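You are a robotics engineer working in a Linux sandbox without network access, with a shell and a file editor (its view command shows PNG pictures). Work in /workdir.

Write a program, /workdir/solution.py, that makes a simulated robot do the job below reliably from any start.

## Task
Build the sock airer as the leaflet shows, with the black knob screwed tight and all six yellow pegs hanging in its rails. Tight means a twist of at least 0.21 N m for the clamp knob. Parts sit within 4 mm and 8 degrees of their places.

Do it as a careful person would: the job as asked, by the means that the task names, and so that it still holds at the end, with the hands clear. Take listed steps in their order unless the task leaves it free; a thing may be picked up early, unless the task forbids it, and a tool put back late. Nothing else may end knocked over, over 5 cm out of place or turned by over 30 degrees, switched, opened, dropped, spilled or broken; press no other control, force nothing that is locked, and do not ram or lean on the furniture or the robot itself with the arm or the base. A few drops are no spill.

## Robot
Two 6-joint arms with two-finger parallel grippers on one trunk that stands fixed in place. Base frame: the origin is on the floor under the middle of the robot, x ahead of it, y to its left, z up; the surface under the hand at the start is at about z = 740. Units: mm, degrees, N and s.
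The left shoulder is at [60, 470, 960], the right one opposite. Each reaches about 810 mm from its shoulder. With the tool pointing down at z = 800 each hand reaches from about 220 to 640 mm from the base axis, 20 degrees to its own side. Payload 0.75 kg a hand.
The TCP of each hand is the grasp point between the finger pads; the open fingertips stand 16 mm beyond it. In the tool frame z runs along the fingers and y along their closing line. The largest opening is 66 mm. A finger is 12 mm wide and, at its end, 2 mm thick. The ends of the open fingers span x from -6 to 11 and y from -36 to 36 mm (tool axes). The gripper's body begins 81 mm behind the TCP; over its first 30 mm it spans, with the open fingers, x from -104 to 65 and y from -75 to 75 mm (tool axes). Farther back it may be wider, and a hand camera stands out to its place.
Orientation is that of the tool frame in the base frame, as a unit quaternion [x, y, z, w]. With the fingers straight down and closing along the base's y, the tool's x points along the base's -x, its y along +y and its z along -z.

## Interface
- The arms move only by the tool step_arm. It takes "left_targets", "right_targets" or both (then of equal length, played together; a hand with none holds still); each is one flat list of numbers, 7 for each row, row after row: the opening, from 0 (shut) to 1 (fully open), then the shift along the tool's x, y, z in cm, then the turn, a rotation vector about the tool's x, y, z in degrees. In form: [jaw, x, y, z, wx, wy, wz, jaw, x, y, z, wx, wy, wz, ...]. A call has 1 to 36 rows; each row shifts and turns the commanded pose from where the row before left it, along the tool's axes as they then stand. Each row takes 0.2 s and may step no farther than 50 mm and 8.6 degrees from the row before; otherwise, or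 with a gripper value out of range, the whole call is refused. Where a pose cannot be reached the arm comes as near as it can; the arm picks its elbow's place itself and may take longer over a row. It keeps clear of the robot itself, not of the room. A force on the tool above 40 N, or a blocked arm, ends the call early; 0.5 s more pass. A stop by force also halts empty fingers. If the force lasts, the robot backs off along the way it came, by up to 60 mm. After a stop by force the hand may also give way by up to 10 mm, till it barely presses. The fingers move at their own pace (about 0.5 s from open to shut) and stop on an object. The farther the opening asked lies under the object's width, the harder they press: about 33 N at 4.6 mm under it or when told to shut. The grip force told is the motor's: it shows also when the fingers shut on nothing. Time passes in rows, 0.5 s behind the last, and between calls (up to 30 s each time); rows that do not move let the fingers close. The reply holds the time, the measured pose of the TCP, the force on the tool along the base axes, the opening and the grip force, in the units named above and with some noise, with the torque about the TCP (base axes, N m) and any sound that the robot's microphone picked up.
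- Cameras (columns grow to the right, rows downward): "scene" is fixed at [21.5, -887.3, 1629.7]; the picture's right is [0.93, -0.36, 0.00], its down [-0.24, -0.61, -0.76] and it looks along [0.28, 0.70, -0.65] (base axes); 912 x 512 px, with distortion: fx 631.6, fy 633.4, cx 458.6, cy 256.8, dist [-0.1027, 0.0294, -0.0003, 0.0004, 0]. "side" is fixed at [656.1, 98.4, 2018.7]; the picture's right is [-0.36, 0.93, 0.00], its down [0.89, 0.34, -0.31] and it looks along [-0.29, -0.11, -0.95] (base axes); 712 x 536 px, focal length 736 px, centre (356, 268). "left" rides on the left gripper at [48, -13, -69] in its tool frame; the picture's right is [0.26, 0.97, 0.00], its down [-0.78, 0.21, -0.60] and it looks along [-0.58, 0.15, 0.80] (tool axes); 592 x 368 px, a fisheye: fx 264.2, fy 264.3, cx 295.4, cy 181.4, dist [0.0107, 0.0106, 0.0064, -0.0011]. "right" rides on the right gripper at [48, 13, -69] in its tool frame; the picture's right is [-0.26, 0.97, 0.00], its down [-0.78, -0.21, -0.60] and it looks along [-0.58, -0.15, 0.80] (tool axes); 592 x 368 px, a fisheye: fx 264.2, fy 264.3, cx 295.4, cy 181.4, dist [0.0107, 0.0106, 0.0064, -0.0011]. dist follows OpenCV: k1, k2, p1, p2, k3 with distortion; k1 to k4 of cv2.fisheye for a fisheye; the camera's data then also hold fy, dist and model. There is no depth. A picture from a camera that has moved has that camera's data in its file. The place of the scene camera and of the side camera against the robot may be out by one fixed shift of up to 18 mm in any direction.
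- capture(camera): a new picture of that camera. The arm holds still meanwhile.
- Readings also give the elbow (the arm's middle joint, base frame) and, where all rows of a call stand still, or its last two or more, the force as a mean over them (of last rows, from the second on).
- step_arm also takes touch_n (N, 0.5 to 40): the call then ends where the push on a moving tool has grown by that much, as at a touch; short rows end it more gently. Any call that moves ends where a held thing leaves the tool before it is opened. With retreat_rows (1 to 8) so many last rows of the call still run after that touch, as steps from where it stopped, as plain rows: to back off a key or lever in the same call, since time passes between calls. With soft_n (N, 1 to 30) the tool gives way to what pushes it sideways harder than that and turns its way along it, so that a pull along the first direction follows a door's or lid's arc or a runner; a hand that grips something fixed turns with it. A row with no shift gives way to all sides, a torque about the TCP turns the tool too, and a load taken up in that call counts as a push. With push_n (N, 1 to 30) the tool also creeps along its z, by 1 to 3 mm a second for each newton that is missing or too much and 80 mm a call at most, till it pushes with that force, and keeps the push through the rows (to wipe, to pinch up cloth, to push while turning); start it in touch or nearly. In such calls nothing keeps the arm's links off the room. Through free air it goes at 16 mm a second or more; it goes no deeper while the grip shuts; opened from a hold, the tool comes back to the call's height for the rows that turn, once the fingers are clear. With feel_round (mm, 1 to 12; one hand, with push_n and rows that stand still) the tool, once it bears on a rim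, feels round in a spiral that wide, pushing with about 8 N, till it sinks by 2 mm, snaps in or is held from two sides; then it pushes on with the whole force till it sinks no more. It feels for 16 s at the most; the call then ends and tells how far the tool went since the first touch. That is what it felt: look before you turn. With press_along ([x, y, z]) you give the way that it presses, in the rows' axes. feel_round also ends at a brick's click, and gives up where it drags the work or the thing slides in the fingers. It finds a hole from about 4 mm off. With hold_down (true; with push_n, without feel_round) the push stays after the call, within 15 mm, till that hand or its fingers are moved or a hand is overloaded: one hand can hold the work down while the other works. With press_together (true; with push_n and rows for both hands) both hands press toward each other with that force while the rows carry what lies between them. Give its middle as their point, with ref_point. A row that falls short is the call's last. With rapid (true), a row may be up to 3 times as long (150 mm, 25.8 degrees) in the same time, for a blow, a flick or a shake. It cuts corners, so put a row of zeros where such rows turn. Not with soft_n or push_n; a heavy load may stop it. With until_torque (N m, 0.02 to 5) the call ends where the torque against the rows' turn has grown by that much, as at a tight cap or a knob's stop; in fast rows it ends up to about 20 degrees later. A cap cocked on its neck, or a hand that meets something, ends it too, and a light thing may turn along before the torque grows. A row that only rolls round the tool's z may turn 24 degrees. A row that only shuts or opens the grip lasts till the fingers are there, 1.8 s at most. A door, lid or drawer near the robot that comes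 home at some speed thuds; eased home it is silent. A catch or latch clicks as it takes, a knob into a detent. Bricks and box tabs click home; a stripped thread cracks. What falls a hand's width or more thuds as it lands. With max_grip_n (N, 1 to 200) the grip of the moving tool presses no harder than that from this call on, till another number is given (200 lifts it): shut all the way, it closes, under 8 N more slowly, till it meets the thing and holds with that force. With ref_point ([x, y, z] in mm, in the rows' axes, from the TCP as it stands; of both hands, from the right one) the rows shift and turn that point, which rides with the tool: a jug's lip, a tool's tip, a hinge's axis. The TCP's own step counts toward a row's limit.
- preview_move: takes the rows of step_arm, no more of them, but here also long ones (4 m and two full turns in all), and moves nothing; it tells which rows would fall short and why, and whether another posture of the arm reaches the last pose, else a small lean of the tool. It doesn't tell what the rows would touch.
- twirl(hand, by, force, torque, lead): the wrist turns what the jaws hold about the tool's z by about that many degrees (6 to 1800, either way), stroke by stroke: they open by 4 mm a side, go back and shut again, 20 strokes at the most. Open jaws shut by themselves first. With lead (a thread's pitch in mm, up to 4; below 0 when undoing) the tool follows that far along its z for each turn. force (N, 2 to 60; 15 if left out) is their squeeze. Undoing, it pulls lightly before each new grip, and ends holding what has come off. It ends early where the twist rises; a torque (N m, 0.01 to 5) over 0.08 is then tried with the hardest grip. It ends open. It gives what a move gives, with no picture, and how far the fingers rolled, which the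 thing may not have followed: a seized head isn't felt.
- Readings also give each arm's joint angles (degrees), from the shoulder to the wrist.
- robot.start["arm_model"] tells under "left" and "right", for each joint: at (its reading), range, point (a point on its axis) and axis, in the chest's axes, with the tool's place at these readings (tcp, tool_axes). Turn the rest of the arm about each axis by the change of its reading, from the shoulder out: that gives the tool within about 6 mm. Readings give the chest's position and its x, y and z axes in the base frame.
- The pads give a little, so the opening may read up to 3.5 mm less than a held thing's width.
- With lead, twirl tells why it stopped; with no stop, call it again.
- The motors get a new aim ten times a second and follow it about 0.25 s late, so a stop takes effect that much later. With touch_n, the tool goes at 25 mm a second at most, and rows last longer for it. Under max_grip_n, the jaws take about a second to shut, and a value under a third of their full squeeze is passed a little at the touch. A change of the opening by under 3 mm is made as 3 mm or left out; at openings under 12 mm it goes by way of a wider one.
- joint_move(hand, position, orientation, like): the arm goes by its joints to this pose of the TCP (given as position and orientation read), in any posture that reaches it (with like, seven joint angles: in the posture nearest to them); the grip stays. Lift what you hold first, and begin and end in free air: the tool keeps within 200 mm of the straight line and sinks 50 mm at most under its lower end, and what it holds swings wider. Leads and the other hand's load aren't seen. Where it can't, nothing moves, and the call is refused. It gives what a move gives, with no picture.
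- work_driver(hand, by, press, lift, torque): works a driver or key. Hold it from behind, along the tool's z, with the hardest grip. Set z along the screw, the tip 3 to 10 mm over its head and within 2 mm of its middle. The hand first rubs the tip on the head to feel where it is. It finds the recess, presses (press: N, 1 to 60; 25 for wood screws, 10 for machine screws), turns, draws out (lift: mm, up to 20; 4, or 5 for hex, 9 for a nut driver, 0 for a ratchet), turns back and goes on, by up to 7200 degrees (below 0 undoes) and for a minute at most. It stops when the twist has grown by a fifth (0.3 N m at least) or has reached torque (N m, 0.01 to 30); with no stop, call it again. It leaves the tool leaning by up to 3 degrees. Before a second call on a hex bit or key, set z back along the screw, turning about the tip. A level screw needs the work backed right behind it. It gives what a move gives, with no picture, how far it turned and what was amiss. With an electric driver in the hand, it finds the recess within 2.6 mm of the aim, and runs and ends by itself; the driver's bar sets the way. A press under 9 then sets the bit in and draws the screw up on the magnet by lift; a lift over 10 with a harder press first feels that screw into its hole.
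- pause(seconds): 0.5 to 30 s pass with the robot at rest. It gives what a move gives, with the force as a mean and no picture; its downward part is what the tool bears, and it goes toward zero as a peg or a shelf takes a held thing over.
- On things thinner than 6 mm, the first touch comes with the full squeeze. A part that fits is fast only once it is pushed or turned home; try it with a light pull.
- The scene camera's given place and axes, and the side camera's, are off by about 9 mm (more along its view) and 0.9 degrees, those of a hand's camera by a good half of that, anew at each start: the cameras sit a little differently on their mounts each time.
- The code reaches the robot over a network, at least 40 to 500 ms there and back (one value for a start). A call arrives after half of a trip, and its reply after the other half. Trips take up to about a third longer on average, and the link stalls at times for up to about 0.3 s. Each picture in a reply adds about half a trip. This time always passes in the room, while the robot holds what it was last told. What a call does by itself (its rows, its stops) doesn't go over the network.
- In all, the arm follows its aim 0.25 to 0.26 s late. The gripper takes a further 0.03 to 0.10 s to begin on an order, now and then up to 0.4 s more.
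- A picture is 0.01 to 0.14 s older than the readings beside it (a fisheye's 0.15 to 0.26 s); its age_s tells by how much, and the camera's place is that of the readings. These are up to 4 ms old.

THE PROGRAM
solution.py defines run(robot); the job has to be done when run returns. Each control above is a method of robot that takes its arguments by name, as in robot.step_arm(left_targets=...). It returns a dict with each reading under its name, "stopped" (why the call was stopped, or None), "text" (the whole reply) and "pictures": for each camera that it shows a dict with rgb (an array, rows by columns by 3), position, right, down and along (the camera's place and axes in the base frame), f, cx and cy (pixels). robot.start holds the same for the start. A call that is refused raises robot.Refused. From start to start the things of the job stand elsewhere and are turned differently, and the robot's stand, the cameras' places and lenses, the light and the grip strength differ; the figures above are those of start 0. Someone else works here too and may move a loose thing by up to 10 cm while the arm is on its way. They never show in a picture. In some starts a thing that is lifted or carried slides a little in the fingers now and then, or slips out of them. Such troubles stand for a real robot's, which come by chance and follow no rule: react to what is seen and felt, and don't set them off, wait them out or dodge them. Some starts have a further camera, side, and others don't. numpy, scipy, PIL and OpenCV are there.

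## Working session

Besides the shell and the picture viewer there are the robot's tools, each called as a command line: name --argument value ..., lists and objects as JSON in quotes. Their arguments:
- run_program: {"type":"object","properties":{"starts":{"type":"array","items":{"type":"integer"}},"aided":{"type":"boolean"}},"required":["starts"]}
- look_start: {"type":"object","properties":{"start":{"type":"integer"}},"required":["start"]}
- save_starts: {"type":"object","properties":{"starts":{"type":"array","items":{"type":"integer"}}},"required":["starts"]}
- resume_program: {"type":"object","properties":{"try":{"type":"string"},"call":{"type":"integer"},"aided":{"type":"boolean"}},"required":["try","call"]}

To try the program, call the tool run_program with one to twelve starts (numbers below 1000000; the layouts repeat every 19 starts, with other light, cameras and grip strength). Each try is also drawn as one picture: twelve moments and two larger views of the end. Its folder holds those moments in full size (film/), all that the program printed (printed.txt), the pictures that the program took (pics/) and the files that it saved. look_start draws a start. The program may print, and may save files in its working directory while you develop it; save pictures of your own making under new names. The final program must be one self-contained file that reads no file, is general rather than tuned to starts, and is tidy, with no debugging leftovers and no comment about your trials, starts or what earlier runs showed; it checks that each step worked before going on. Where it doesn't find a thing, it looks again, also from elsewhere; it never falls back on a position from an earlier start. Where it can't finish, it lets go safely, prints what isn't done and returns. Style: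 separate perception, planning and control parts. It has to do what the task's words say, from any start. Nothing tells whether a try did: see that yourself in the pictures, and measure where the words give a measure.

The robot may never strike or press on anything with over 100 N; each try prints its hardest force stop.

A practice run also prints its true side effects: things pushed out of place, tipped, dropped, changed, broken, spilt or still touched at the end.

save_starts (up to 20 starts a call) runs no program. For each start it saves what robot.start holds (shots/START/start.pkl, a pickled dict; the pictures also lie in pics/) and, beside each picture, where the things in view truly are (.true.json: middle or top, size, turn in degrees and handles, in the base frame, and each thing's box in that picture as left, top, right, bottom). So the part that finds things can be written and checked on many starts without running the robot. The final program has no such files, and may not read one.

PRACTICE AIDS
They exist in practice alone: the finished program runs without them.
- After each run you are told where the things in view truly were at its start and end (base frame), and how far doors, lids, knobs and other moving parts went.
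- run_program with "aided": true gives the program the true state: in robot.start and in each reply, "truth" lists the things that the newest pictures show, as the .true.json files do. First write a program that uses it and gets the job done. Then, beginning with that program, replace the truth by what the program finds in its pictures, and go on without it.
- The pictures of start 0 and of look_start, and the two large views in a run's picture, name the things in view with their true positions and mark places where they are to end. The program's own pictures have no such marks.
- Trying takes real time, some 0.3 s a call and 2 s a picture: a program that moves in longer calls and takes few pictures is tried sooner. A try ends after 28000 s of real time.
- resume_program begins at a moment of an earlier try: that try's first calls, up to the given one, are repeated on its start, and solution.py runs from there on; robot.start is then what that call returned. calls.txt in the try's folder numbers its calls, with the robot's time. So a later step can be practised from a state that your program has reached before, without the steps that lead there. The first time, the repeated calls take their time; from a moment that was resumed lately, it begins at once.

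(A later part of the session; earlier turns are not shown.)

```bash
cd /workdir; cat src/f_grasps.py src/g_control.py
```

```text
# ======================================================================================
# Planning: grasps, moves, and the site to build on
# ======================================================================================

Grasp = collections.namedtuple("Grasp", "pose width opening")
Move = collections.namedtuple("Move", "cost side thing grasp goal")

BACK_OFF, TABLE_RISE = 45.0, 30.0
TABLE_WEIGHT, SEAT_WEIGHT, RELAY_COST, DEAD_END = 0.5, 1.5, 3.0, 60.0

# For each kind: the points where the pads may go, the closing directions, and the widths there.
GRIPS = {
    "base": ([(0, 0, 36)], SQUARE, 32),
    "post": ([(0, 0, 135), (0, 0, 100), (0, 0, 65)], SQUARE, 18),
    "hub": ([(0, 0, 8)], SQUARE, 54),
    "white rail": ([(x, 0, 9) for x in (28, -28, 40, -40)], (0, 180), 25),
    "red rail": ([(x, 0, 9) for x in (28, -28, 40, -40)], (0, 180), 25),
    "disc": ([(0, 0, 7.5)], ROUND, 49.5),
    "knob": ([(0, 0, 13)], ROUND, 31),
    "peg": ([(0, 0, 58)], SQUARE, (18, 20)),
}
# How far above its seat a part is brought.
RISE = {"base": 0, "post": 48, "hub": 64, "white rail": 52, "red rail": 52, "disc": 34, "knob": 22, "peg": 62}
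# The tilts of the tool for seating a part; the camera has to see the foot of one that goes into a hole.
SEATING_TILTS = {"post": (-15, 0), "peg": (-30, 7.5)}


@functools.cache
def grasps_of(kind):
    """Tool poses in the thing's frame, their tilts, how much each is disliked, and the widths."""
    points, yaws, widths = GRIPS[kind]
    grasps = []
    for (rank, point), yaw, tilt in itertools.product(enumerate(points), yaws, np.arange(-135, 136, 7.5)):
        pose = shift(*point) @ turn("z", yaw) @ POINTING_DOWN @ turn("y", tilt) @ shift(*-PAD)
        pose = pose @ shift(z=-2.0 * (kind in INSERTED and abs(tilt) > 30))
        lowest = carry(pose, np.array(finger_section(16, 0, 0, 0)))[:, 2].min()
        dislike = 0.4 * (rank // 2 if "rail" in kind else rank)
        grasps.append((shift(z=max(0, 2.5 - lowest)) @ pose, tilt, dislike, np.resize(widths, 2)[int(yaw % 180 > 0)]))
    return [np.array(column) for column in zip(*grasps)]


def make_grasp(kind, index):
    poses, _, _, widths = grasps_of(kind)
    return Grasp(poses[index], widths[index], min(widths.max() + 13, 66))


def rise_of(thing):
    """How far a thing has to be lifted to come free."""
    return TABLE_RISE if thing.lowest() < TABLE_Z + 3 else RISE[thing.kind]


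def strain(model, tools, rise):
    """How awkward it is for an arm to work at tool poses and above them; inf where it cannot."""
    joints = model.joints(np.array([tools, shift(z=rise) @ tools, tools @ shift(z=-BACK_OFF)]))
    margin = joint_margin(joints).min(0)
    stretch = np.maximum(75 - joints[..., 2].min(0), 0)
    camera_on_top = tools[..., 2, 0] > 0.05
    cost = (stretch / 14) ** 2 + 8 / (np.abs(margin) + 3) + (angle_between(tools[..., :3, 2], -Z) / 25) ** 2 + 0.6 * camera_on_top
    return np.where((margin > 1) & (np.abs(joints - joints[0]).max((0, -1)) < 40), cost, np.inf)


def handling_costs(model, thing, obstacles, rise, allowed=True):
    """For each grasp, the cost of taking or leaving the thing where it is; inf where impossible."""
    tools = thing.pose_in_grip() @ grasps_of(thing.kind)[0]
    costs = np.where(allowed, strain(model, tools, rise), np.inf)
    able = np.isfinite(costs)
    if able.any():
        tools = tools[able]
        stations = [shift(z=rise * k) @ tools for k in (0, 0.3, 0.6, 1)] + [tools @ shift(z=-BACK_OFF * k) for k in (0.4, 1)]
        body = Body(model, make_grasp(thing.kind, 0).opening)
        room = body.clearance(obstacles.plus(thing), np.nan_to_num(model.joints(np.array(stations))))
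        lowest = room.min(0)
        costs[able] += np.where(lowest > 0, 4 / (np.abs(lowest) + 1) + 8 / (np.abs(room[[3, 5]].min(0)) + 2), np.inf)
    return costs


def taking_costs(models, thing, obstacles):
    """The cost of taking the thing, for each arm and grasp."""
    others, dislike = obstacles.without(thing), grasps_of(thing.kind)[2]
    return np.array([TABLE_WEIGHT * handling_costs(models[side], thing, others, rise_of(thing)) + dislike for side in SIDES])


def fit_for_seating(kind):
    """Which grasps of a part will do for seating it."""
    low, high = SEATING_TILTS.get(kind, (-60, 60))
    return (low <= grasps_of(kind)[1]) & (grasps_of(kind)[1] <= high)


def seating_costs(models, seats, obstacles):
    """The cost of seating a part, for each seat, arm and grasp."""
    kind = seats[0].kind
    return SEAT_WEIGHT * np.array([[handling_costs(models[side], Thing(kind, seat.pose()), obstacles, RISE[kind], fit_for_seating(kind))
                                    for side in SIDES] for seat in seats])


def cheapest(costs, thing, goals):
    """The move that belongs to the least of costs given for each goal, arm and grasp."""
    goal, side, grasp = np.unravel_index(costs.argmin(), costs.shape)
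    return Move(costs.min(), SIDES[side], thing, make_grasp(thing.kind, grasp), goals[goal])


def free_places(thing, obstacles, rests, count):
    """Up to `count` poses of the thing on free parts of the table, and how crowded or unsteady each is."""
    room, rng, draws = FloorRoom(obstacles), np.random.default_rng(0), 25000
    spots = rng.choice(np.append(room.places(20, 1), [room.origin], 0), draws)
    poses = shift(*spots.T) @ turn("z", rng.uniform(0, 360, draws)) @ rng.choice(rests, draws)
    gaps = room.at(carry(poses, thing.shape.edges[::len(thing.shape.edges) // 30, 0])).min(1)
    free = np.nonzero(gaps > 10)[0][:count]
    is_upright = poses[free, 2, 2] > 0.9
    return poses[free], 40 / np.minimum(gaps[free], 45) + (12 * is_upright if thing.kind == "post" else 3 * ~is_upright)


def rough_costs(model, places, grasps, *surroundings):
    """Costs of handling a thing on the table that mind only the wrist's room, for each set of obstacles, place and grasp."""
    costs = np.full((len(surroundings), len(places), len(grasps)), np.inf, np.float32)
    wrists = carry(places, carry(grasps, Z[None] * -WRIST_TO_TCP)[:, 0]) - SHOULDERS[model.side]
    closing, pointing = (places[:, 2, :3] @ grasps[:, :3, axis].T for axis in (1, 2))
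    pairs = np.argwhere((np.abs(closing) < 0.2) & (pointing < -0.48) & (length(wrists) < 610))
    for place, grasp in (chunk.T for chunk in np.array_split(pairs, len(pairs) // 5000 + 1) if len(chunk)):
        tools = places[place] @ grasps[grasp]
        strains = TABLE_WEIGHT * strain(model, tools, TABLE_RISE)
        for row, obstacles in zip(costs, surroundings):
            room = obstacles.clearance(carry(tools, np.outer([-110, -160, -210], Z)), np.full(3, 48.0))
            row[place, grasp] = np.where(room > 0, strains, np.inf)
    return costs


def best_relay(models, thing, seating, now, later):
    """The best way to put the thing down elsewhere, given the costs of seating it and the obstacles then.

    It may take up to two more such moves before the thing can be seated.
    """
    taking = taking_costs(models, thing, now)
    now, later = now.without(thing), later.without(thing)
    grasps, _, dislike, _ = grasps_of(thing.kind)
    rests = resting_poses(thing.kind)[:3 if thing.kind == "post" or thing.pose[2, 2] < 0.9 else 1]
    places, awkwardness = free_places(thing, now.plus(*later.things), rests, 500000 // len(grasps))
    best = Move(np.inf, None, thing, None, None)
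    if not len(places) or np.isinf(taking).all():
        return best
    rough = np.stack([rough_costs(models[side], places, grasps, now, later) for side in SIDES], 2)
    onward = seating + dislike
    for _ in range(2):
        from_place = (rough[1] + onward).min((1, 2)) + awkwardness
        onward = np.minimum(seating, (rough[0] + from_place[:, None, None]).min(0) + 2 * RELAY_COST) + dislike
    onward = np.where(taking < 9, seating + dislike, onward)

    def total(putting, retaking):
        rest = np.minimum((retaking + onward).min((-1, -2)), DEAD_END + np.minimum(putting.min(-1), 9).sum(-1))
        return taking + putting + rest[..., None, None] + RELAY_COST

    outlook = total(*rough).min((1, 2)) + awkwardness
    for tried in range(100):
        if outlook.min() + tried / 8 >= best.cost:
            break
        k = outlook.argmin()
        exact = [[handling_costs(models[side], Thing(thing.kind, places[k]), obstacles, TABLE_RISE, np.isfinite(costs[k, s]))
                  for s, side in enumerate(SIDES)] for obstacles, costs in zip((now, later), rough)]
        move = cheapest(total(*TABLE_WEIGHT * np.array(exact))[None] + awkwardness[k], thing, places[[k]])
        best = move if move.cost < best.cost else best
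        outlook += np.exp(-length(places[:, :2, 3] - places[k, :2, 3]) / 15) / 2
        outlook[k] = np.inf
    return best


def place_for_load(model, load, opening, obstacles):
    """A free place where an arm can put down what it holds, however it holds it; None if there is none."""
    places, awkwardness = free_places(load, obstacles, resting_poses(load.kind)[:3], 5000)
    costs = rough_costs(model, places, inverse(load.pose)[None], obstacles)[0, :, 0] + awkwardness
    for k in np.argsort(costs)[:min(200, np.isfinite(costs).sum())]:
        tool = places[k] @ inverse(load.pose)
        stations = np.array([tool, shift(z=TABLE_RISE) @ tool, tool @ shift(z=-BACK_OFF)])
        if Body(model, opening).clearance(obstacles, model.joints(stations)).min() > 0:
            return places[k]
    return None


def places_to_look_from(models, point, obstacles):
    """Arms and joint angles that show a point closely from up to three sides."""
    rng, chosen = np.random.default_rng(0), []
    turns = turn("z", rng.uniform(0, 360, 400)) @ turn("y", rng.uniform(0, 45, 400)) @ turn("z", rng.uniform(0, 360, 400))
    tools = shift(*point) @ turns @ POINTING_DOWN @ shift(25, 0, -rng.uniform(90, 150, 400))
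    for side, model in models.items():
        costs = strain(model, tools, 0)
        able = np.nonzero(costs < 12)[0]
        clear = Body(model, 66).clearance(obstacles, model.joints(tools[able])) > 12 if len(able) else []
        chosen += [(costs[k], side, model.joints(tools[k])) for k in able[clear]]
    looks, sights = [], []
    for _, side, joints in sorted(chosen, key=lambda entry: entry[0]):
        sight = models[side].camera(joints)[:3, 3] - point
        if len(looks) < 3 and all(angle_between(sight, other) > 30 for other in sights):
            looks.append((side, joints))
            sights.append(sight)
    return looks


def pair_up(models, things, seatings, obstacles):
    """Shares the things among the seats. Gives for each pair the cost of the direct move, the thing and the seat."""
    takings = [taking_costs(models, thing, obstacles) for thing in things]
    costs = np.array([[min((taking + seating).min(), DEAD_END + min(taking.min(), 9)) for seating in seatings] for taking in takings])
    return [(costs[row, column], things[row], column) for row, column in zip(*linear_sum_assignment(costs))]


def way_of_base(start, goal):
    """Poses of the base as it slides straight from one pose to another."""
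    steps = np.linspace(0, 1, int(gap(start, goal)[0] / 20) + 2)
    yaw = heading((inverse(start) @ goal)[:3, 0])
    return shift(*np.outer(steps, goal[:3, 3] - start[:3, 3]).T) @ start @ turn("z", steps * yaw)


def best_slide(models, base, site, obstacles):
    """The best arm and grasp to slide the base to the site."""
    goals = np.array([goal for goal in site @ symmetries("base") if gap(base.pose, goal)[1] < 80])
    others = obstacles.without(base)
    costs = [[np.mean([handling_costs(models[side], Thing("base", pose), others, 0) for pose in way_of_base(base.pose, goal)], 0)
              + gap(base.pose, goal)[1] / 30 for side in SIDES] for goal in goals]
    return cheapest(np.array(costs), base, goals)


def lies_in_way(thing, places):
    """Whether the base would touch the thing, for each way (... x n x 2) that its middle may take."""
    outline = carry(thing.pose, thing.shape.edges[::3, 0])[:, :2]
    return length(places[..., None, :] - outline).min((-1, -2)) < BASE_RADIUS + 8


def rank_sites(models, base, loose, fixed):
    """Poses for the base, the best first: all seats are easy to reach, and little has to be cleared away."""
    room, start = FloorRoom(fixed), base.pose[:2, 3]
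    places = room.places(BASE_RADIUS + 4, 2)
    places = np.concatenate([[start], places[length(places - start) < 260]])
    ways = start + (places - start)[:, None] * np.linspace(0, 1, 12)[:, None]
    is_open = room.at(ways).min(1) >= min(BASE_RADIUS + 4, room.at(start) - 2)
    places, ways = places[is_open], ways[is_open]
    costs = length(places - start) / 60 + 6 / (room.at(places) - BASE_RADIUS + 1).clip(2)
    costs += sum(lies_in_way(thing, ways) * RELAY_COST * (1 + thing.shape.radius / 100) for thing in loose)
    sites = shift(*places.T, TABLE_Z)[:, None] @ turn("z", np.arange(0, 180, 15))
    costs = costs[:, None]
    for part in AIRER[1:]:
        grasps, tilts, dislike, _ = grasps_of(part.kind)
        grasps = grasps[np.isin(tilts, (0,) if part.kind == "knob" else (0, -15, -30, -45)) & (dislike == 0) & fit_for_seating(part.kind)]
        tools = part.pose @ grasps[::1 + 2 * (len(grasps) > 50)]
        middle = np.mean([thing.middle() for thing in loose if thing.kind == part.kind] or [base.middle()], 0)
        handover = RELAY_COST * (6 if part.shape.radius > 60 else 1)
        strains = {side: np.stack([strain(models[side], sites[:, k, None] @ tools, RISE[part.kind]).min(1) for k in range(12)], 1)
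                   for side in SIDES}
        costs = costs + np.min([SEAT_WEIGHT * strains[side] + handover * (length((middle - SHOULDERS[side])[:2]) > 640)
                                for side in SIDES], 0).clip(0, DEAD_END)
    return sites.reshape(-1, 4, 4)[np.argsort(costs.ravel())]


# ======================================================================================
# Control: one arm
# ======================================================================================

TAP = 0.65  # Degrees by which the shoulder leads when it presses lightly.


class Trouble(Exception):
    """A step did not go as planned, and the table has to be looked over again."""


class Rethink(Exception):
    """A step was broken off because things are known to be other than planned."""


class Arm:
    """Sends an arm its rows, keeps track of the commanded pose and makes up for the joints' lag."""

    def __init__(self, robot, side):
        self.robot, self.side, self.model = robot, side, ArmModel(side)
        self.jaw = 1.0
        self.load = self.grasp = None
        self.drift = np.eye(4)
        self.lag_found = np.zeros((2, 6))
        self.rising = np.full(6, 0.5)
        self.read(robot.start)
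        self.first_picture = robot.start["pictures"][side]
        self.camera_mount = inverse(self.reading) @ camera_pose(self.first_picture)
        self.take_over(self.joints)

    def read(self, reply):
        """Takes the readings from a reply; the tool's pose refines the rounded joint angles."""
        self.reading = pose_of(Rotation.from_quat(reply[self.side + "_orientation"]).as_matrix(), reply[self.side + "_position"])
        angles = np.delete(reply[self.side + "_joint angles"], 2) * (MIRROR if self.side == "left" else 1)
        here, *moved = link_frames(SHOULDERS[self.side], angles + np.eye(7, 6, -1) * 0.03)[2]
        misfit, *slopes = to_twist(inverse(here) @ np.array([self.reading, *moved])) / np.repeat([0.15, 0.08], 3)
        slopes = np.array(slopes)
        self.joints = angles + 0.03 * np.linalg.solve(slopes @ slopes.T + np.eye(6), slopes @ misfit)
        self.opening = reply[self.side + "_width"]
        self.force = np.array(reply[self.side + "_ft_force"])
        self.torque = np.array(reply[self.side + "_torque"])
        return reply

    def tool(self):
        """Where the tool is, with the drift from the model that the last picture showed."""
        return self.drift @ self.model.tool(self.joints)

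    def take_over(self, command):
        """Sets the commanded pose anew, so that the rows to come start from a known one."""
        pose = link_frames(SHOULDERS[self.side], command)[2]
        self.read(self.robot.joint_move(hand=self.side, position=pose[:3, 3].tolist(),
                                        orientation=Rotation.from_matrix(pose[:3, :3]).as_quat().tolist()))
        self.command = command

    def relax(self):
        """Commands the arm to stay where it is, pressing on nothing."""
        self.rising[:] = 0.5
        self.take_over(self.joints + self.lags(self.joints, 0.5))

    def lags(self, joints, rising):
        """How far each joint's command must lead it; `rising` is 1 as its angle rises, 0 as it falls."""
        reach = length(link_frames(np.zeros(3), joints)[1][:2, 3])
        down, up = self.lag_found + [[-0.15, 0.1 - 0.0056 * reach, -0.7, -0.2, -0.4, -0.2],
                                     [0.15, 0.7 - 0.0021 * reach, 0.3, 0.2, 0.15, 0.2]]
        return down + (up - down) * rising

    def play(self, commands, **options):
        """Plays joint commands, one for each row. Returns why they were stopped, or None."""
        for first in range(0, len(commands), 36):
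            chunk = np.array([self.command, *commands[first:first + 36]])
            poses = link_frames(SHOULDERS[self.side], chunk)[2]
            steps = to_twist(inverse(poses[:-1]) @ poses[1:]) * [0.1, 0.1, 0.1, 1, 1, 1]
            rows = np.insert(steps, 0, self.jaw, axis=1).round(6).ravel().tolist()
            reply = self.read(self.robot.step_arm(**{self.side + "_targets": rows}, **options))
            self.command = chunk[-1]
            if reply["stopped"] or "push_n" in options:
                self.relax()
            if self.load and self.opening < self.grasp.width - 6:
                kind, self.load = self.load.kind, None
                raise Trouble(f"the {kind} has slipped out of the fingers")
            if reply["stopped"]:
                return reply["stopped"]
        return None

    def follow(self, path, pace=35.0, learn=True, **options):
        """Moves through the joint angles of a path, by at most `pace` mm a row, easing in at its end.

        What the joints fall short by is added to their lags; `learn` may also name single joints for that.
        """
        corners = np.array([self.joints, *path])
        if joint_margin(corners[1:]).min() < -6:
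            raise Trouble("a pose is out of reach")
        passed = np.append(0, np.cumsum(travel(corners[:-1], corners[1:]) + 1e-6))
        marks, step = [passed[-1]], min(pace, 3.0)
        while marks[0] > step:
            marks.insert(0, marks[0] - step)
            step = min(pace, 1.8 * step)
        marks = np.union1d(marks, passed[1:]) if len(path) < 6 else np.array(marks)
        wanted = np.stack([np.interp(marks, passed, column) for column in corners.T], 1)
        commands, turned = [self.command], self.joints.copy()
        for joints in wanted:
            moved = np.abs(joints - turned) > 0.04
            self.rising = np.where(moved, joints > turned, self.rising)
            turned = np.where(moved, joints, turned)
            commands += small_steps(commands[-1], joints + self.lags(joints, self.rising))
        stopped = self.play(commands[1:], **options)
        if not stopped:
            self.lag_found += 0.8 * learn * np.clip(corners[-1] - self.joints, -0.8, 0.8) * [self.rising == 0, self.rising == 1]
        return stopped

    def glide(self, *goals, pace=8.0, **options):
        """Moves the tool along straight lines through the poses."""
        poses = inverse(self.drift) @ np.array([self.tool(), *goals])
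        return self.follow(np.concatenate([straight_path(self.model, a, b) for a, b in zip(poses, poses[1:])]), pace, **options)

    def approach(self, start, goal):
        """Comes to the goal by way of `start`, with every joint taking a run-up from one side.

        The same approach falls short in the same way, so a second one is more exact than the first.
        """
        first, last = self.model.joints(inverse(self.drift) @ np.array([start, goal]))
        run_up = np.where(first - last > -0.2, 1, -1) * np.maximum(np.abs(first - last), 0.6)
        return self.follow([last + run_up, last], 8.0)

    def swings(self, point):
        """For each base axis, the turns of waist, shoulder and wrist pitch that move a point of the tool 1 mm along it."""
        used = np.eye(6)[[0, 1, 4]]
        here, *moved = carry(self.model.tool(self.joints + [0 * used[0], *used]), point[None])[:, 0]
        return np.linalg.solve(np.array(moved) - here, used)

    def tap(self, joints, ease):
        """Presses down lightly with the shoulder, aims the other joints at some angles, and tells whether the hand sank.

        Waist and wrist are too soft to drag anything; with `ease` the shoulder lets up first, so that they can follow.
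        """
        is_shoulder, before = np.arange(6) == 1, self.joints[1]
        self.rising = np.where(is_shoulder, 1.0, 0.5)
        pressing = np.where(is_shoulder, before + TAP, joints) + self.lags(joints, self.rising)
        eased = np.where(is_shoulder, before + self.lags(joints, 0.3), pressing)
        unhindered(self.play([eased] * (3 if ease else 0) + [pressing] * 2))
        return self.joints[1] - before > TAP / 3.5

    def roll(self, angle, pace, **options):
        """Turns the last joint alone to an angle, by `pace` degrees a row."""
        goal = np.append(self.command[:5], angle)
        return self.play(np.linspace(self.command, goal, int(abs(angle - self.command[5]) / pace) + 2)[1:], **options)

    def set_opening(self, opening, **options):
        self.jaw = float(np.clip(opening / 66, 0, 1))
        self.play([self.command] * 2, **options)

    def look(self):
        picture = self.robot.capture(camera=self.side)["pictures"][self.side]
        joints = solve_joints(SHOULDERS[self.side], camera_pose(picture) @ inverse(self.camera_mount))
        return View(picture, self.model, joints, self.opening)

    def imagine(self, joints):
        """A view that tells what would be in sight at other joint angles."""
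        view = View(self.first_picture, self.model, joints, self.opening)
        if self.load:
            view.hidden |= view.covered_by(Thing(self.load.kind, view.tool @ self.load.pose).hulls())
        return view


def camera_pose(picture):
    axes = np.array([picture["right"], picture["down"], picture["along"]]).T
    return pose_of(Rotation.from_matrix(axes).as_matrix(), picture["position"])


def small_steps(start, goal):
    """Joint commands from one to another, close enough together for single rows."""
    distance, angle = gap(*link_frames(np.zeros(3), np.array([start, goal]))[2])
    return list(np.linspace(start, goal, int(max(distance / 42, angle / 7.5)) + 2)[1:])
```

```bash
cd /workdir; cat src/h_skills.py src/i_seating.py
```

```text
# ======================================================================================
# Control: taking things and putting them down
# ======================================================================================

PARKED = np.array([5.0, -25.0, 110.0, 0.0, 90.0, 0.0])


def mirrored(joints, side):
    """Joint angles given for the left arm, for either arm."""
    return np.array(joints, float) * (MIRROR if side == "right" else 1)


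def unhindered(stopped):
    if stopped:
        raise Trouble(stopped)


def travel_to(arm, world, joints):
    arm.drift = np.eye(4)
    if joint_margin(joints) < -3:
        raise Trouble("a pose is out of reach")
    body = Body(arm.model, max(arm.opening, 66 * arm.jaw), arm.load)
    path = plan_path(body, world.obstacles(), arm.joints, joints)
    if path is None:
        raise Trouble("there is no clear path")
    unhindered(arm.follow(path[1:], 22 if arm.load else 36, learn=False))


def park(arm, world):
    if travel(arm.joints, mirrored(PARKED, arm.side)) > 60:
        travel_to(arm, world, mirrored(PARKED, arm.side))


def close_in(arm, goal, tolerance):
    for _ in range(3):
        unhindered(arm.glide(goal))
        if gap(arm.tool(), goal)[0] < tolerance:
            break


def look_at(arm, world, thing):
    """Corrects what is known of a loose thing by a close look."""
    view, before = arm.look(), thing.pose
    support = see_loose(view, thing, world.things)
    TRACE("look at", thing.kind, support, to_twist(inverse(before) @ thing.pose), view=view, things=world.things)
    if support < DOUBTFUL:
        thing.pose = before
        raise Trouble(f"the {thing.kind} is not where it was")


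def grip(arm, world, thing, grasp):
    """Closes the fingers on a thing, after a close look at it."""
    planned = thing.pose_in_grip() @ grasp.pose
    arm.jaw = grasp.opening / 66
    travel_to(arm, world, arm.model.joints(planned @ shift(z=-BACK_OFF)))
    unhindered(arm.glide(planned @ shift(z=15 - BACK_OFF)))
    look_at(arm, world, thing)
    tool = thing.pose_in_grip() @ grasp.pose
    distance, angle = gap(planned, tool)
    if distance > 8 or angle > 12:
        raise Rethink(f"the {thing.kind} lies differently")
    close_in(arm, tool @ shift(z=-8), 2)
    unhindered(arm.glide(tool))
    offset = to_twist(inverse(arm.tool()) @ tool)
    arm.set_opening(0)
    TRACE("gripped", thing.kind, arm.opening, grasp.width, offset)
    if not -3.6 < arm.opening - grasp.width < 2:
        withdraw(arm, grasp.opening)
        raise Trouble(f"the fingers missed the {thing.kind}")
    world.things.remove(thing)
    arm.load, arm.grasp = Thing(thing.kind, from_twist(offset * [1, 0, 1, 0, 1, 0]) @ inverse(grasp.pose)), grasp


def pick(arm, world, thing, grasp):
    grip(arm, world, thing, grasp)
    unhindered(arm.glide(shift(z=rise_of(thing)) @ arm.tool(), learn=False))


def withdraw(arm, opening):
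    arm.set_opening(opening)
    arm.glide(arm.tool() @ shift(z=-BACK_OFF), pace=12, learn=False)


def let_go(arm, world):
    thing, arm.load = Thing(arm.load.kind, arm.tool() @ arm.load.pose), None
    world.things.append(thing)
    withdraw(arm, arm.grasp.opening)
    return thing


def hold_at(arm, pose):
    """The pose of the tool that has the held thing at a pose."""
    return pose @ inverse(arm.load.pose)


def miss(arm, pose):
    """The twist from a pose to that of the held thing."""
    return to_twist(inverse(pose) @ arm.tool() @ arm.load.pose)


def put_down(arm, world, goal):
    travel_to(arm, world, arm.model.joints(hold_at(arm, shift(z=TABLE_RISE) @ goal)))
    view = arm.look()
    see_held(view, arm.load)
    TRACE("over place", view=view, things=[Thing(arm.load.kind, view.tool @ arm.load.pose)])
    close_in(arm, hold_at(arm, shift(z=8) @ goal), 2)
    arm.glide(hold_at(arm, shift(z=-1.5) @ goal))
    TRACE("down", miss(arm, goal))
    thing = let_go(arm, world)
    thing.pose = shift(*(thing.middle() - carry(goal, thing.shape.middle[None])[0])[:2]) @ goal
    look_at(arm, world, thing)


def slide_base(arm, world, base, grasp, goal):
    """Drags the base over the table, taking some of its weight."""
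    grip(arm, world, base, grasp)
    way = way_of_base(base.pose, goal)
    ahead = shift(*4 * unit(goal[:3, 3] - base.pose[:3, 3]))
    stopped = arm.glide(*hold_at(arm, shift(z=16) @ np.array([*way, ahead @ goal])), pace=4, learn=False)
    TRACE("slid", stopped, miss(arm, goal), arm.force)
    arm.relax()
    base = let_go(arm, world)
    base.pose = shift(*base.pose[:2, 3], TABLE_Z) @ turn("z", heading(base.pose[:3, 0]))
    look_at(arm, world, base)


def empty_hand(arm, world):
    """Puts down whatever the hand holds, and gets the hand clear of the things."""
    if arm.load and arm.load.kind == "base":
        arm.relax()
        let_go(arm, world)
    elif arm.load:
        held = Thing(arm.load.kind, arm.tool() @ arm.load.pose)
        if Body(arm.model, arm.opening, arm.load).clearance(world.obstacles(), arm.joints) < 3:
            arm.glide(shift(z=rise_of(held)) @ arm.tool(), learn=False)
        place = place_for_load(arm.model, arm.load, arm.grasp.opening, world.obstacles())
        if place is None:
            raise Trouble(f"there is no room to put the {held.kind} down")
        put_down(arm, world, place)
    elif Body(arm.model, arm.opening).clearance(world.obstacles(), arm.joints) < 5:
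        withdraw(arm, min(arm.opening + 13, 66) if arm.jaw == 0 else arm.opening)


def drop_load(arm, world):
    if arm.load:
        let_go(arm, world)


# ======================================================================================
# Control: seating the parts and screwing the knob tight
# ======================================================================================

# How much a part leans while it finds its hole, and how far inside the hole its lowest corner is aimed.
LEAN, INSET = 7.0, 2.0
TIGHT, FIRM = 0.25, 0.32


def watch_load(arm, view):
    if arm.load and see_held(view, arm.load) < DOUBTFUL - 0.1:
        TRACE("lost", view=view, things=[Thing(arm.load.kind, view.tool @ arm.load.pose)])
        raise Trouble(f"the {arm.load.kind} is not to be seen in the fingers")


def glance(arm, world, schedule):
    """Takes a picture, and corrects by it the held part, the tower, and where the hand is.

    Returns the view, how much of the tower should be in sight, and whether it was found.
    """
    view = arm.look()
    watch_load(arm, view)
    in_sight = tower_in_sight([view], world.tower, world.things).sum()
    support = see_tower([view], world.tower, world.things, schedule) if in_sight > 15 else 0.0
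    if support > DOUBTFUL:
        arm.drift = view.tool @ inverse(arm.model.tool(view.joints))
    TRACE("watch", in_sight, support, to_twist(inverse(arm.model.tool(view.joints)) @ view.tool)[:3], np.array([heading(t.pose[:3, 0]) for t in stack_of(world.tower)][:5]), view=view, things=list(world.tower.values()) + ([Thing(arm.load.kind, view.tool @ arm.load.pose)] if arm.load else []))
    return view, in_sight, support > DOUBTFUL


def watch_tower(arm, world, schedule=NARROW):
    """A glance at the tower, which may tell nothing if the fingers and their load hide most of it."""
    view, in_sight, is_found = glance(arm, world, schedule)
    if in_sight > 120 and not is_found:
        raise Trouble("the airer is not where it was")
    return view


def watch_hole(arm, world, seat):
    """Corrects where the hand is by the edges round a hole alone."""
    view, mouth = arm.look(), seat.pose(ENTRY[seat.kind])[:3, 3]
    view.camera, view.tool = arm.drift @ view.camera, arm.drift @ view.tool
    height = carry(view.tool, arm.load.pose[None, :3, 3])[0, 2]
    watch_load(arm, view)
    holder, support = see_detail(view, seat.anchor, mouth, 34, world.things)
    if support > DOUBTFUL:
        sight = (view.camera[:3, 3] - mouth) / (view.camera[2, 3] - mouth[2])
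        arm.drift = seat.anchor.pose @ inverse(holder) @ arm.drift
        arm.drift = shift(*sight * (height - (arm.tool() @ arm.load.pose)[2, 3])) @ arm.drift
    TRACE("hole", support, miss(arm, seat.pose(ENTRY[seat.kind])), view=view, things=[Thing(seat.anchor.kind, holder), Thing(arm.load.kind, view.tool @ arm.load.pose)])


def look_past_load(arm, world, seat):
    """Brings the held part near its seat, where it hides little of the tower, and looks; if need be from elsewhere too."""
    offsets = np.array(list(itertools.product((0, 22, -22, 45, -45), (0, 22, -22, 45, -45), (0, 20))))
    joints = arm.model.joints(shift(*offsets.T) @ hold_at(arm, seat.pose(ENTRY[seat.kind] + 18)))
    room = Body(arm.model, arm.opening, arm.load).clearance(world.obstacles(), np.nan_to_num(joints))
    merits = np.full(len(joints), -np.inf)
    for k in np.nonzero((joint_margin(joints) > 1) & (room > 3))[0]:
        in_sight = tower_in_sight([arm.imagine(joints[k])], world.tower, world.things)
        merits[k] = np.log(np.sqrt(np.minimum(in_sight, 100)).sum() + 1) - length(offsets[k]) / 110
    for _ in range(3):
        k = merits.argmax()
        travel_to(arm, world, joints[k])
        TRACE("look past", offsets[k], merits[k])
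        if glance(arm, world, WIDE)[2]:
            return
        merits[length(offsets - offsets[k]) < 35] -= 1
    raise Trouble("the airer is not where it was")


def hover(arm, place, tolerance, look):
    """Brings the held part to `place(6)`, just over the point of first touch, and checks that by looks."""
    for is_looking in (True, True, False, False):
        unhindered(arm.approach(hold_at(arm, place(18)), hold_at(arm, place(6))))
        if is_looking:
            look()
        TRACE("hover", miss(arm, place(6)))
        if length(miss(arm, place(6))[:2]) < tolerance:
            break


def start_on_stud(arm, world, seat, attempt):
    """Lowers the part straight over the post's tip, and tells whether it went on. Later attempts aim a little to one side."""
    entry = ENTRY[seat.kind]
    aside = shift(*turn("z", 137 * attempt)[:3, 0] * 1.2 * (attempt > 1))
    hover(arm, lambda height: seat.pose(entry + height) @ aside, 0.9, lambda: watch_tower(arm, world))
    for depth, least in ((7, 2), (13, 8))[:1 if seat.kind == "knob" else 2]:
        arm.glide(shift(z=-miss(arm, seat.pose(entry - depth))[2]) @ arm.tool(), pace=4, learn=False)
        watch_tower(arm, world, WIDE)
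        TRACE("sunk", miss(arm, seat.pose(entry)), arm.force)
        if miss(arm, seat.pose(entry))[2] > -least:
            return False
    return True


def leaning(corner):
    """The turn that makes one corner of an upright part's foot its lowest."""
    return from_twist(np.array([0, 0, 0, -corner[1], corner[0], 0]) * LEAN)


def ranked_corners(arm, world, mouth):
    """The corners of a hole, the best first to edge a part toward.

    The wrist should not swing the part downward, and the airer has least play outward and clockwise.
    """
    outward = unit((mouth[:3, 3] - SHOULDERS[arm.side]) * [1, 1, 0])
    spoke = (mouth[:3, 3] - world.tower[0].pose[:3, 3]) * [1, 1, 0]

    def cost(corner):
        tool, way = hold_at(arm, mouth @ leaning(corner)), mouth[:3, :3] @ corner
        rise = way @ outward * (tool[:3, 2] @ outward)
        return min(strain(arm.model, tool, 20), 30) + 6 * max(-rise, 0) + 3 * (way @ spoke < -20) + 3 * (np.cross(spoke, way)[2] > 20)

    return sorted((X + Y, X - Y, Y - X, -X - Y), key=cost)


def start_in_hole(arm, world, seat, attempt):
    """Dips the leaning part's lowest corner into the hole, and edges it to the hole's corner. Tells whether it sank in."""
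    corner = ranked_corners(arm, world, seat.pose(ENTRY[seat.kind]))[attempt // 2 % 3]
    inset = INSET + attempt % 2
    hover(arm, lambda height: seat.pose(ENTRY[seat.kind] + height + 1) @ shift(*-inset * corner) @ leaning(corner), 1.3,
          lambda: watch_hole(arm, world, seat))
    mouth, aim = seat.pose(ENTRY[seat.kind]), arm.joints
    swings = mouth[:3, :3].T @ arm.swings(arm.load.pose[:3, 3])
    first, edged, is_blocked = miss(arm, mouth)[2], 0.0, False
    for _ in range(16):
        height = miss(arm, mouth)[2]
        if height < -4.2 or edged > inset + 7 or miss(arm, mouth)[:3] @ corner > 10:
            break
        edged += 1.25 * is_blocked
        is_blocked = not arm.tap(aim + (edged * corner + (height - first - 2) * Z) @ swings, is_blocked)
        TRACE("tap", edged, miss(arm, mouth)[:3] * (corner + Z), shoulder_torque(arm), arm.joints - aim)
    if miss(arm, mouth)[2] > -3.6:
        return False
    arm.drift = shift(*mouth[:3, :2] @ (-0.5 * miss(arm, mouth)[:2])) @ arm.drift
    for depth in (10, 16):
        arm.glide(hold_at(arm, mouth @ shift(z=-depth)), pace=4, learn=False)
        TRACE("upright", miss(arm, mouth), shoulder_torque(arm))
        if miss(arm, mouth)[2] > 4.5 - depth:
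            return False
    return True


def insert(arm, world, seat):
    """Seats the held part, lets go of it, and makes sure that it is home."""
    entry = ENTRY[seat.kind]
    look_past_load(arm, world, seat)
    for attempt in range(7):
        entered = (start_in_hole if seat.kind in INSERTED else start_on_stud)(arm, world, seat, attempt)
        TRACE("RESULT", seat.kind, seat.index, attempt, entered, arm.side, arm.joints.round())
        if entered:
            break
        arm.glide(shift(z=12 - miss(arm, seat.pose(entry))[2]) @ arm.tool(), learn=False)
        watch_tower(arm, world, WIDE)
    else:
        raise Trouble(f"the {seat.kind} does not go in")
    if seat.kind != "knob":
        arm.glide(hold_at(arm, seat.pose(1 if seat.kind == "peg" else -2)), pace=4, learn=False)
        TRACE("lowered", miss(arm, seat.pose()), arm.force)
        arm.relax()
    part = let_go(arm, world)
    part.pose = seat.pose(6 * (seat.kind == "knob"))
    view = watch_tower(arm, world, WIDE)
    lift, support = see_lift([view], part, seat.pose(), entry, world.things)
    TRACE("SEATED", seat.kind, lift, support, view=view, things=[part])
    if support < DOUBTFUL:
        raise Trouble(f"the {seat.kind} is not in its seat")
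    if not is_home(seat.kind, lift):
        raise Trouble(f"the {seat.kind} is stuck above its seat")
    world.add(part, seat)


def over_knob(arm, world, height):
    """The upright pose of the tool that has the pads at a height over the disc, with the hand turned far back."""
    centre = carry(world.tower[POST].pose @ within_holder(KNOB), Z[None] * (height + PAD[2]))[0]
    tool = shift(*centre) @ POINTING_DOWN
    return tool @ turn("z", -140 - arm.model.joints(tool)[5])


def fresh_grip(arm, angle):
    arm.set_opening(44)
    arm.roll(angle, 23)
    arm.set_opening(0)
    if abs(arm.opening - GRIPS["knob"][2]) > 3.6:
        raise Trouble("the fingers missed the knob")


def tighten(arm, idle):
    """Turns the knob on slowly, and returns the greatest twist beyond that of a free turn."""
    fresh_grip(arm, -60)
    twist = 0.0
    for _ in range(14):
        arm.roll(arm.command[5] + 3, 1)
        twist = max(twist, abs(arm.torque[2]) - idle)
        TRACE("tighten", arm.joints[5], arm.torque[2], idle)
        if twist > FIRM:
            break
    return twist


def screw_knob(arm, world):
    """Runs the knob down its thread stroke by stroke, tightens it, and makes sure that it lies on the disc."""
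    arm.jaw = 44 / 66
    travel_to(arm, world, arm.model.joints(over_knob(arm, world, 42)))
    for _ in range(2):
        watch_tower(arm, world, WIDE)
        unhindered(arm.approach(over_knob(arm, world, 34), over_knob(arm, world, 15)))
    TRACE("over knob", to_twist(inverse(over_knob(arm, world, 15)) @ arm.tool()))
    arm.relax()
    idle, twist = [], 0.0
    for _ in range(14):
        fresh_grip(arm, -150)
        stopped = arm.roll(150, 12, until_torque=0.15)
        TRACE("stroke", stopped, arm.opening, arm.joints[5], arm.torque, to_twist(inverse(over_knob(arm, world, 15)) @ arm.tool())[:3])
        if stopped:
            twist = tighten(arm, np.median(idle or [0.05]))
        else:
            idle.append(abs(arm.torque[2]))
        if twist > TIGHT:
            break
    withdraw(arm, 44)
    knob, seat = world.tower[KNOB], world.seats(KNOB)[0]
    view = watch_tower(arm, world, WIDE)
    lift, support = see_lift([view], Thing("knob", knob.pose), seat.pose(), ENTRY["knob"], world.obstacles().without(knob).things)
    TRACE("KNOB", twist, lift, support)
    if twist <= TIGHT or lift > 3.5:
        raise Trouble("the knob is not screwed home")
```

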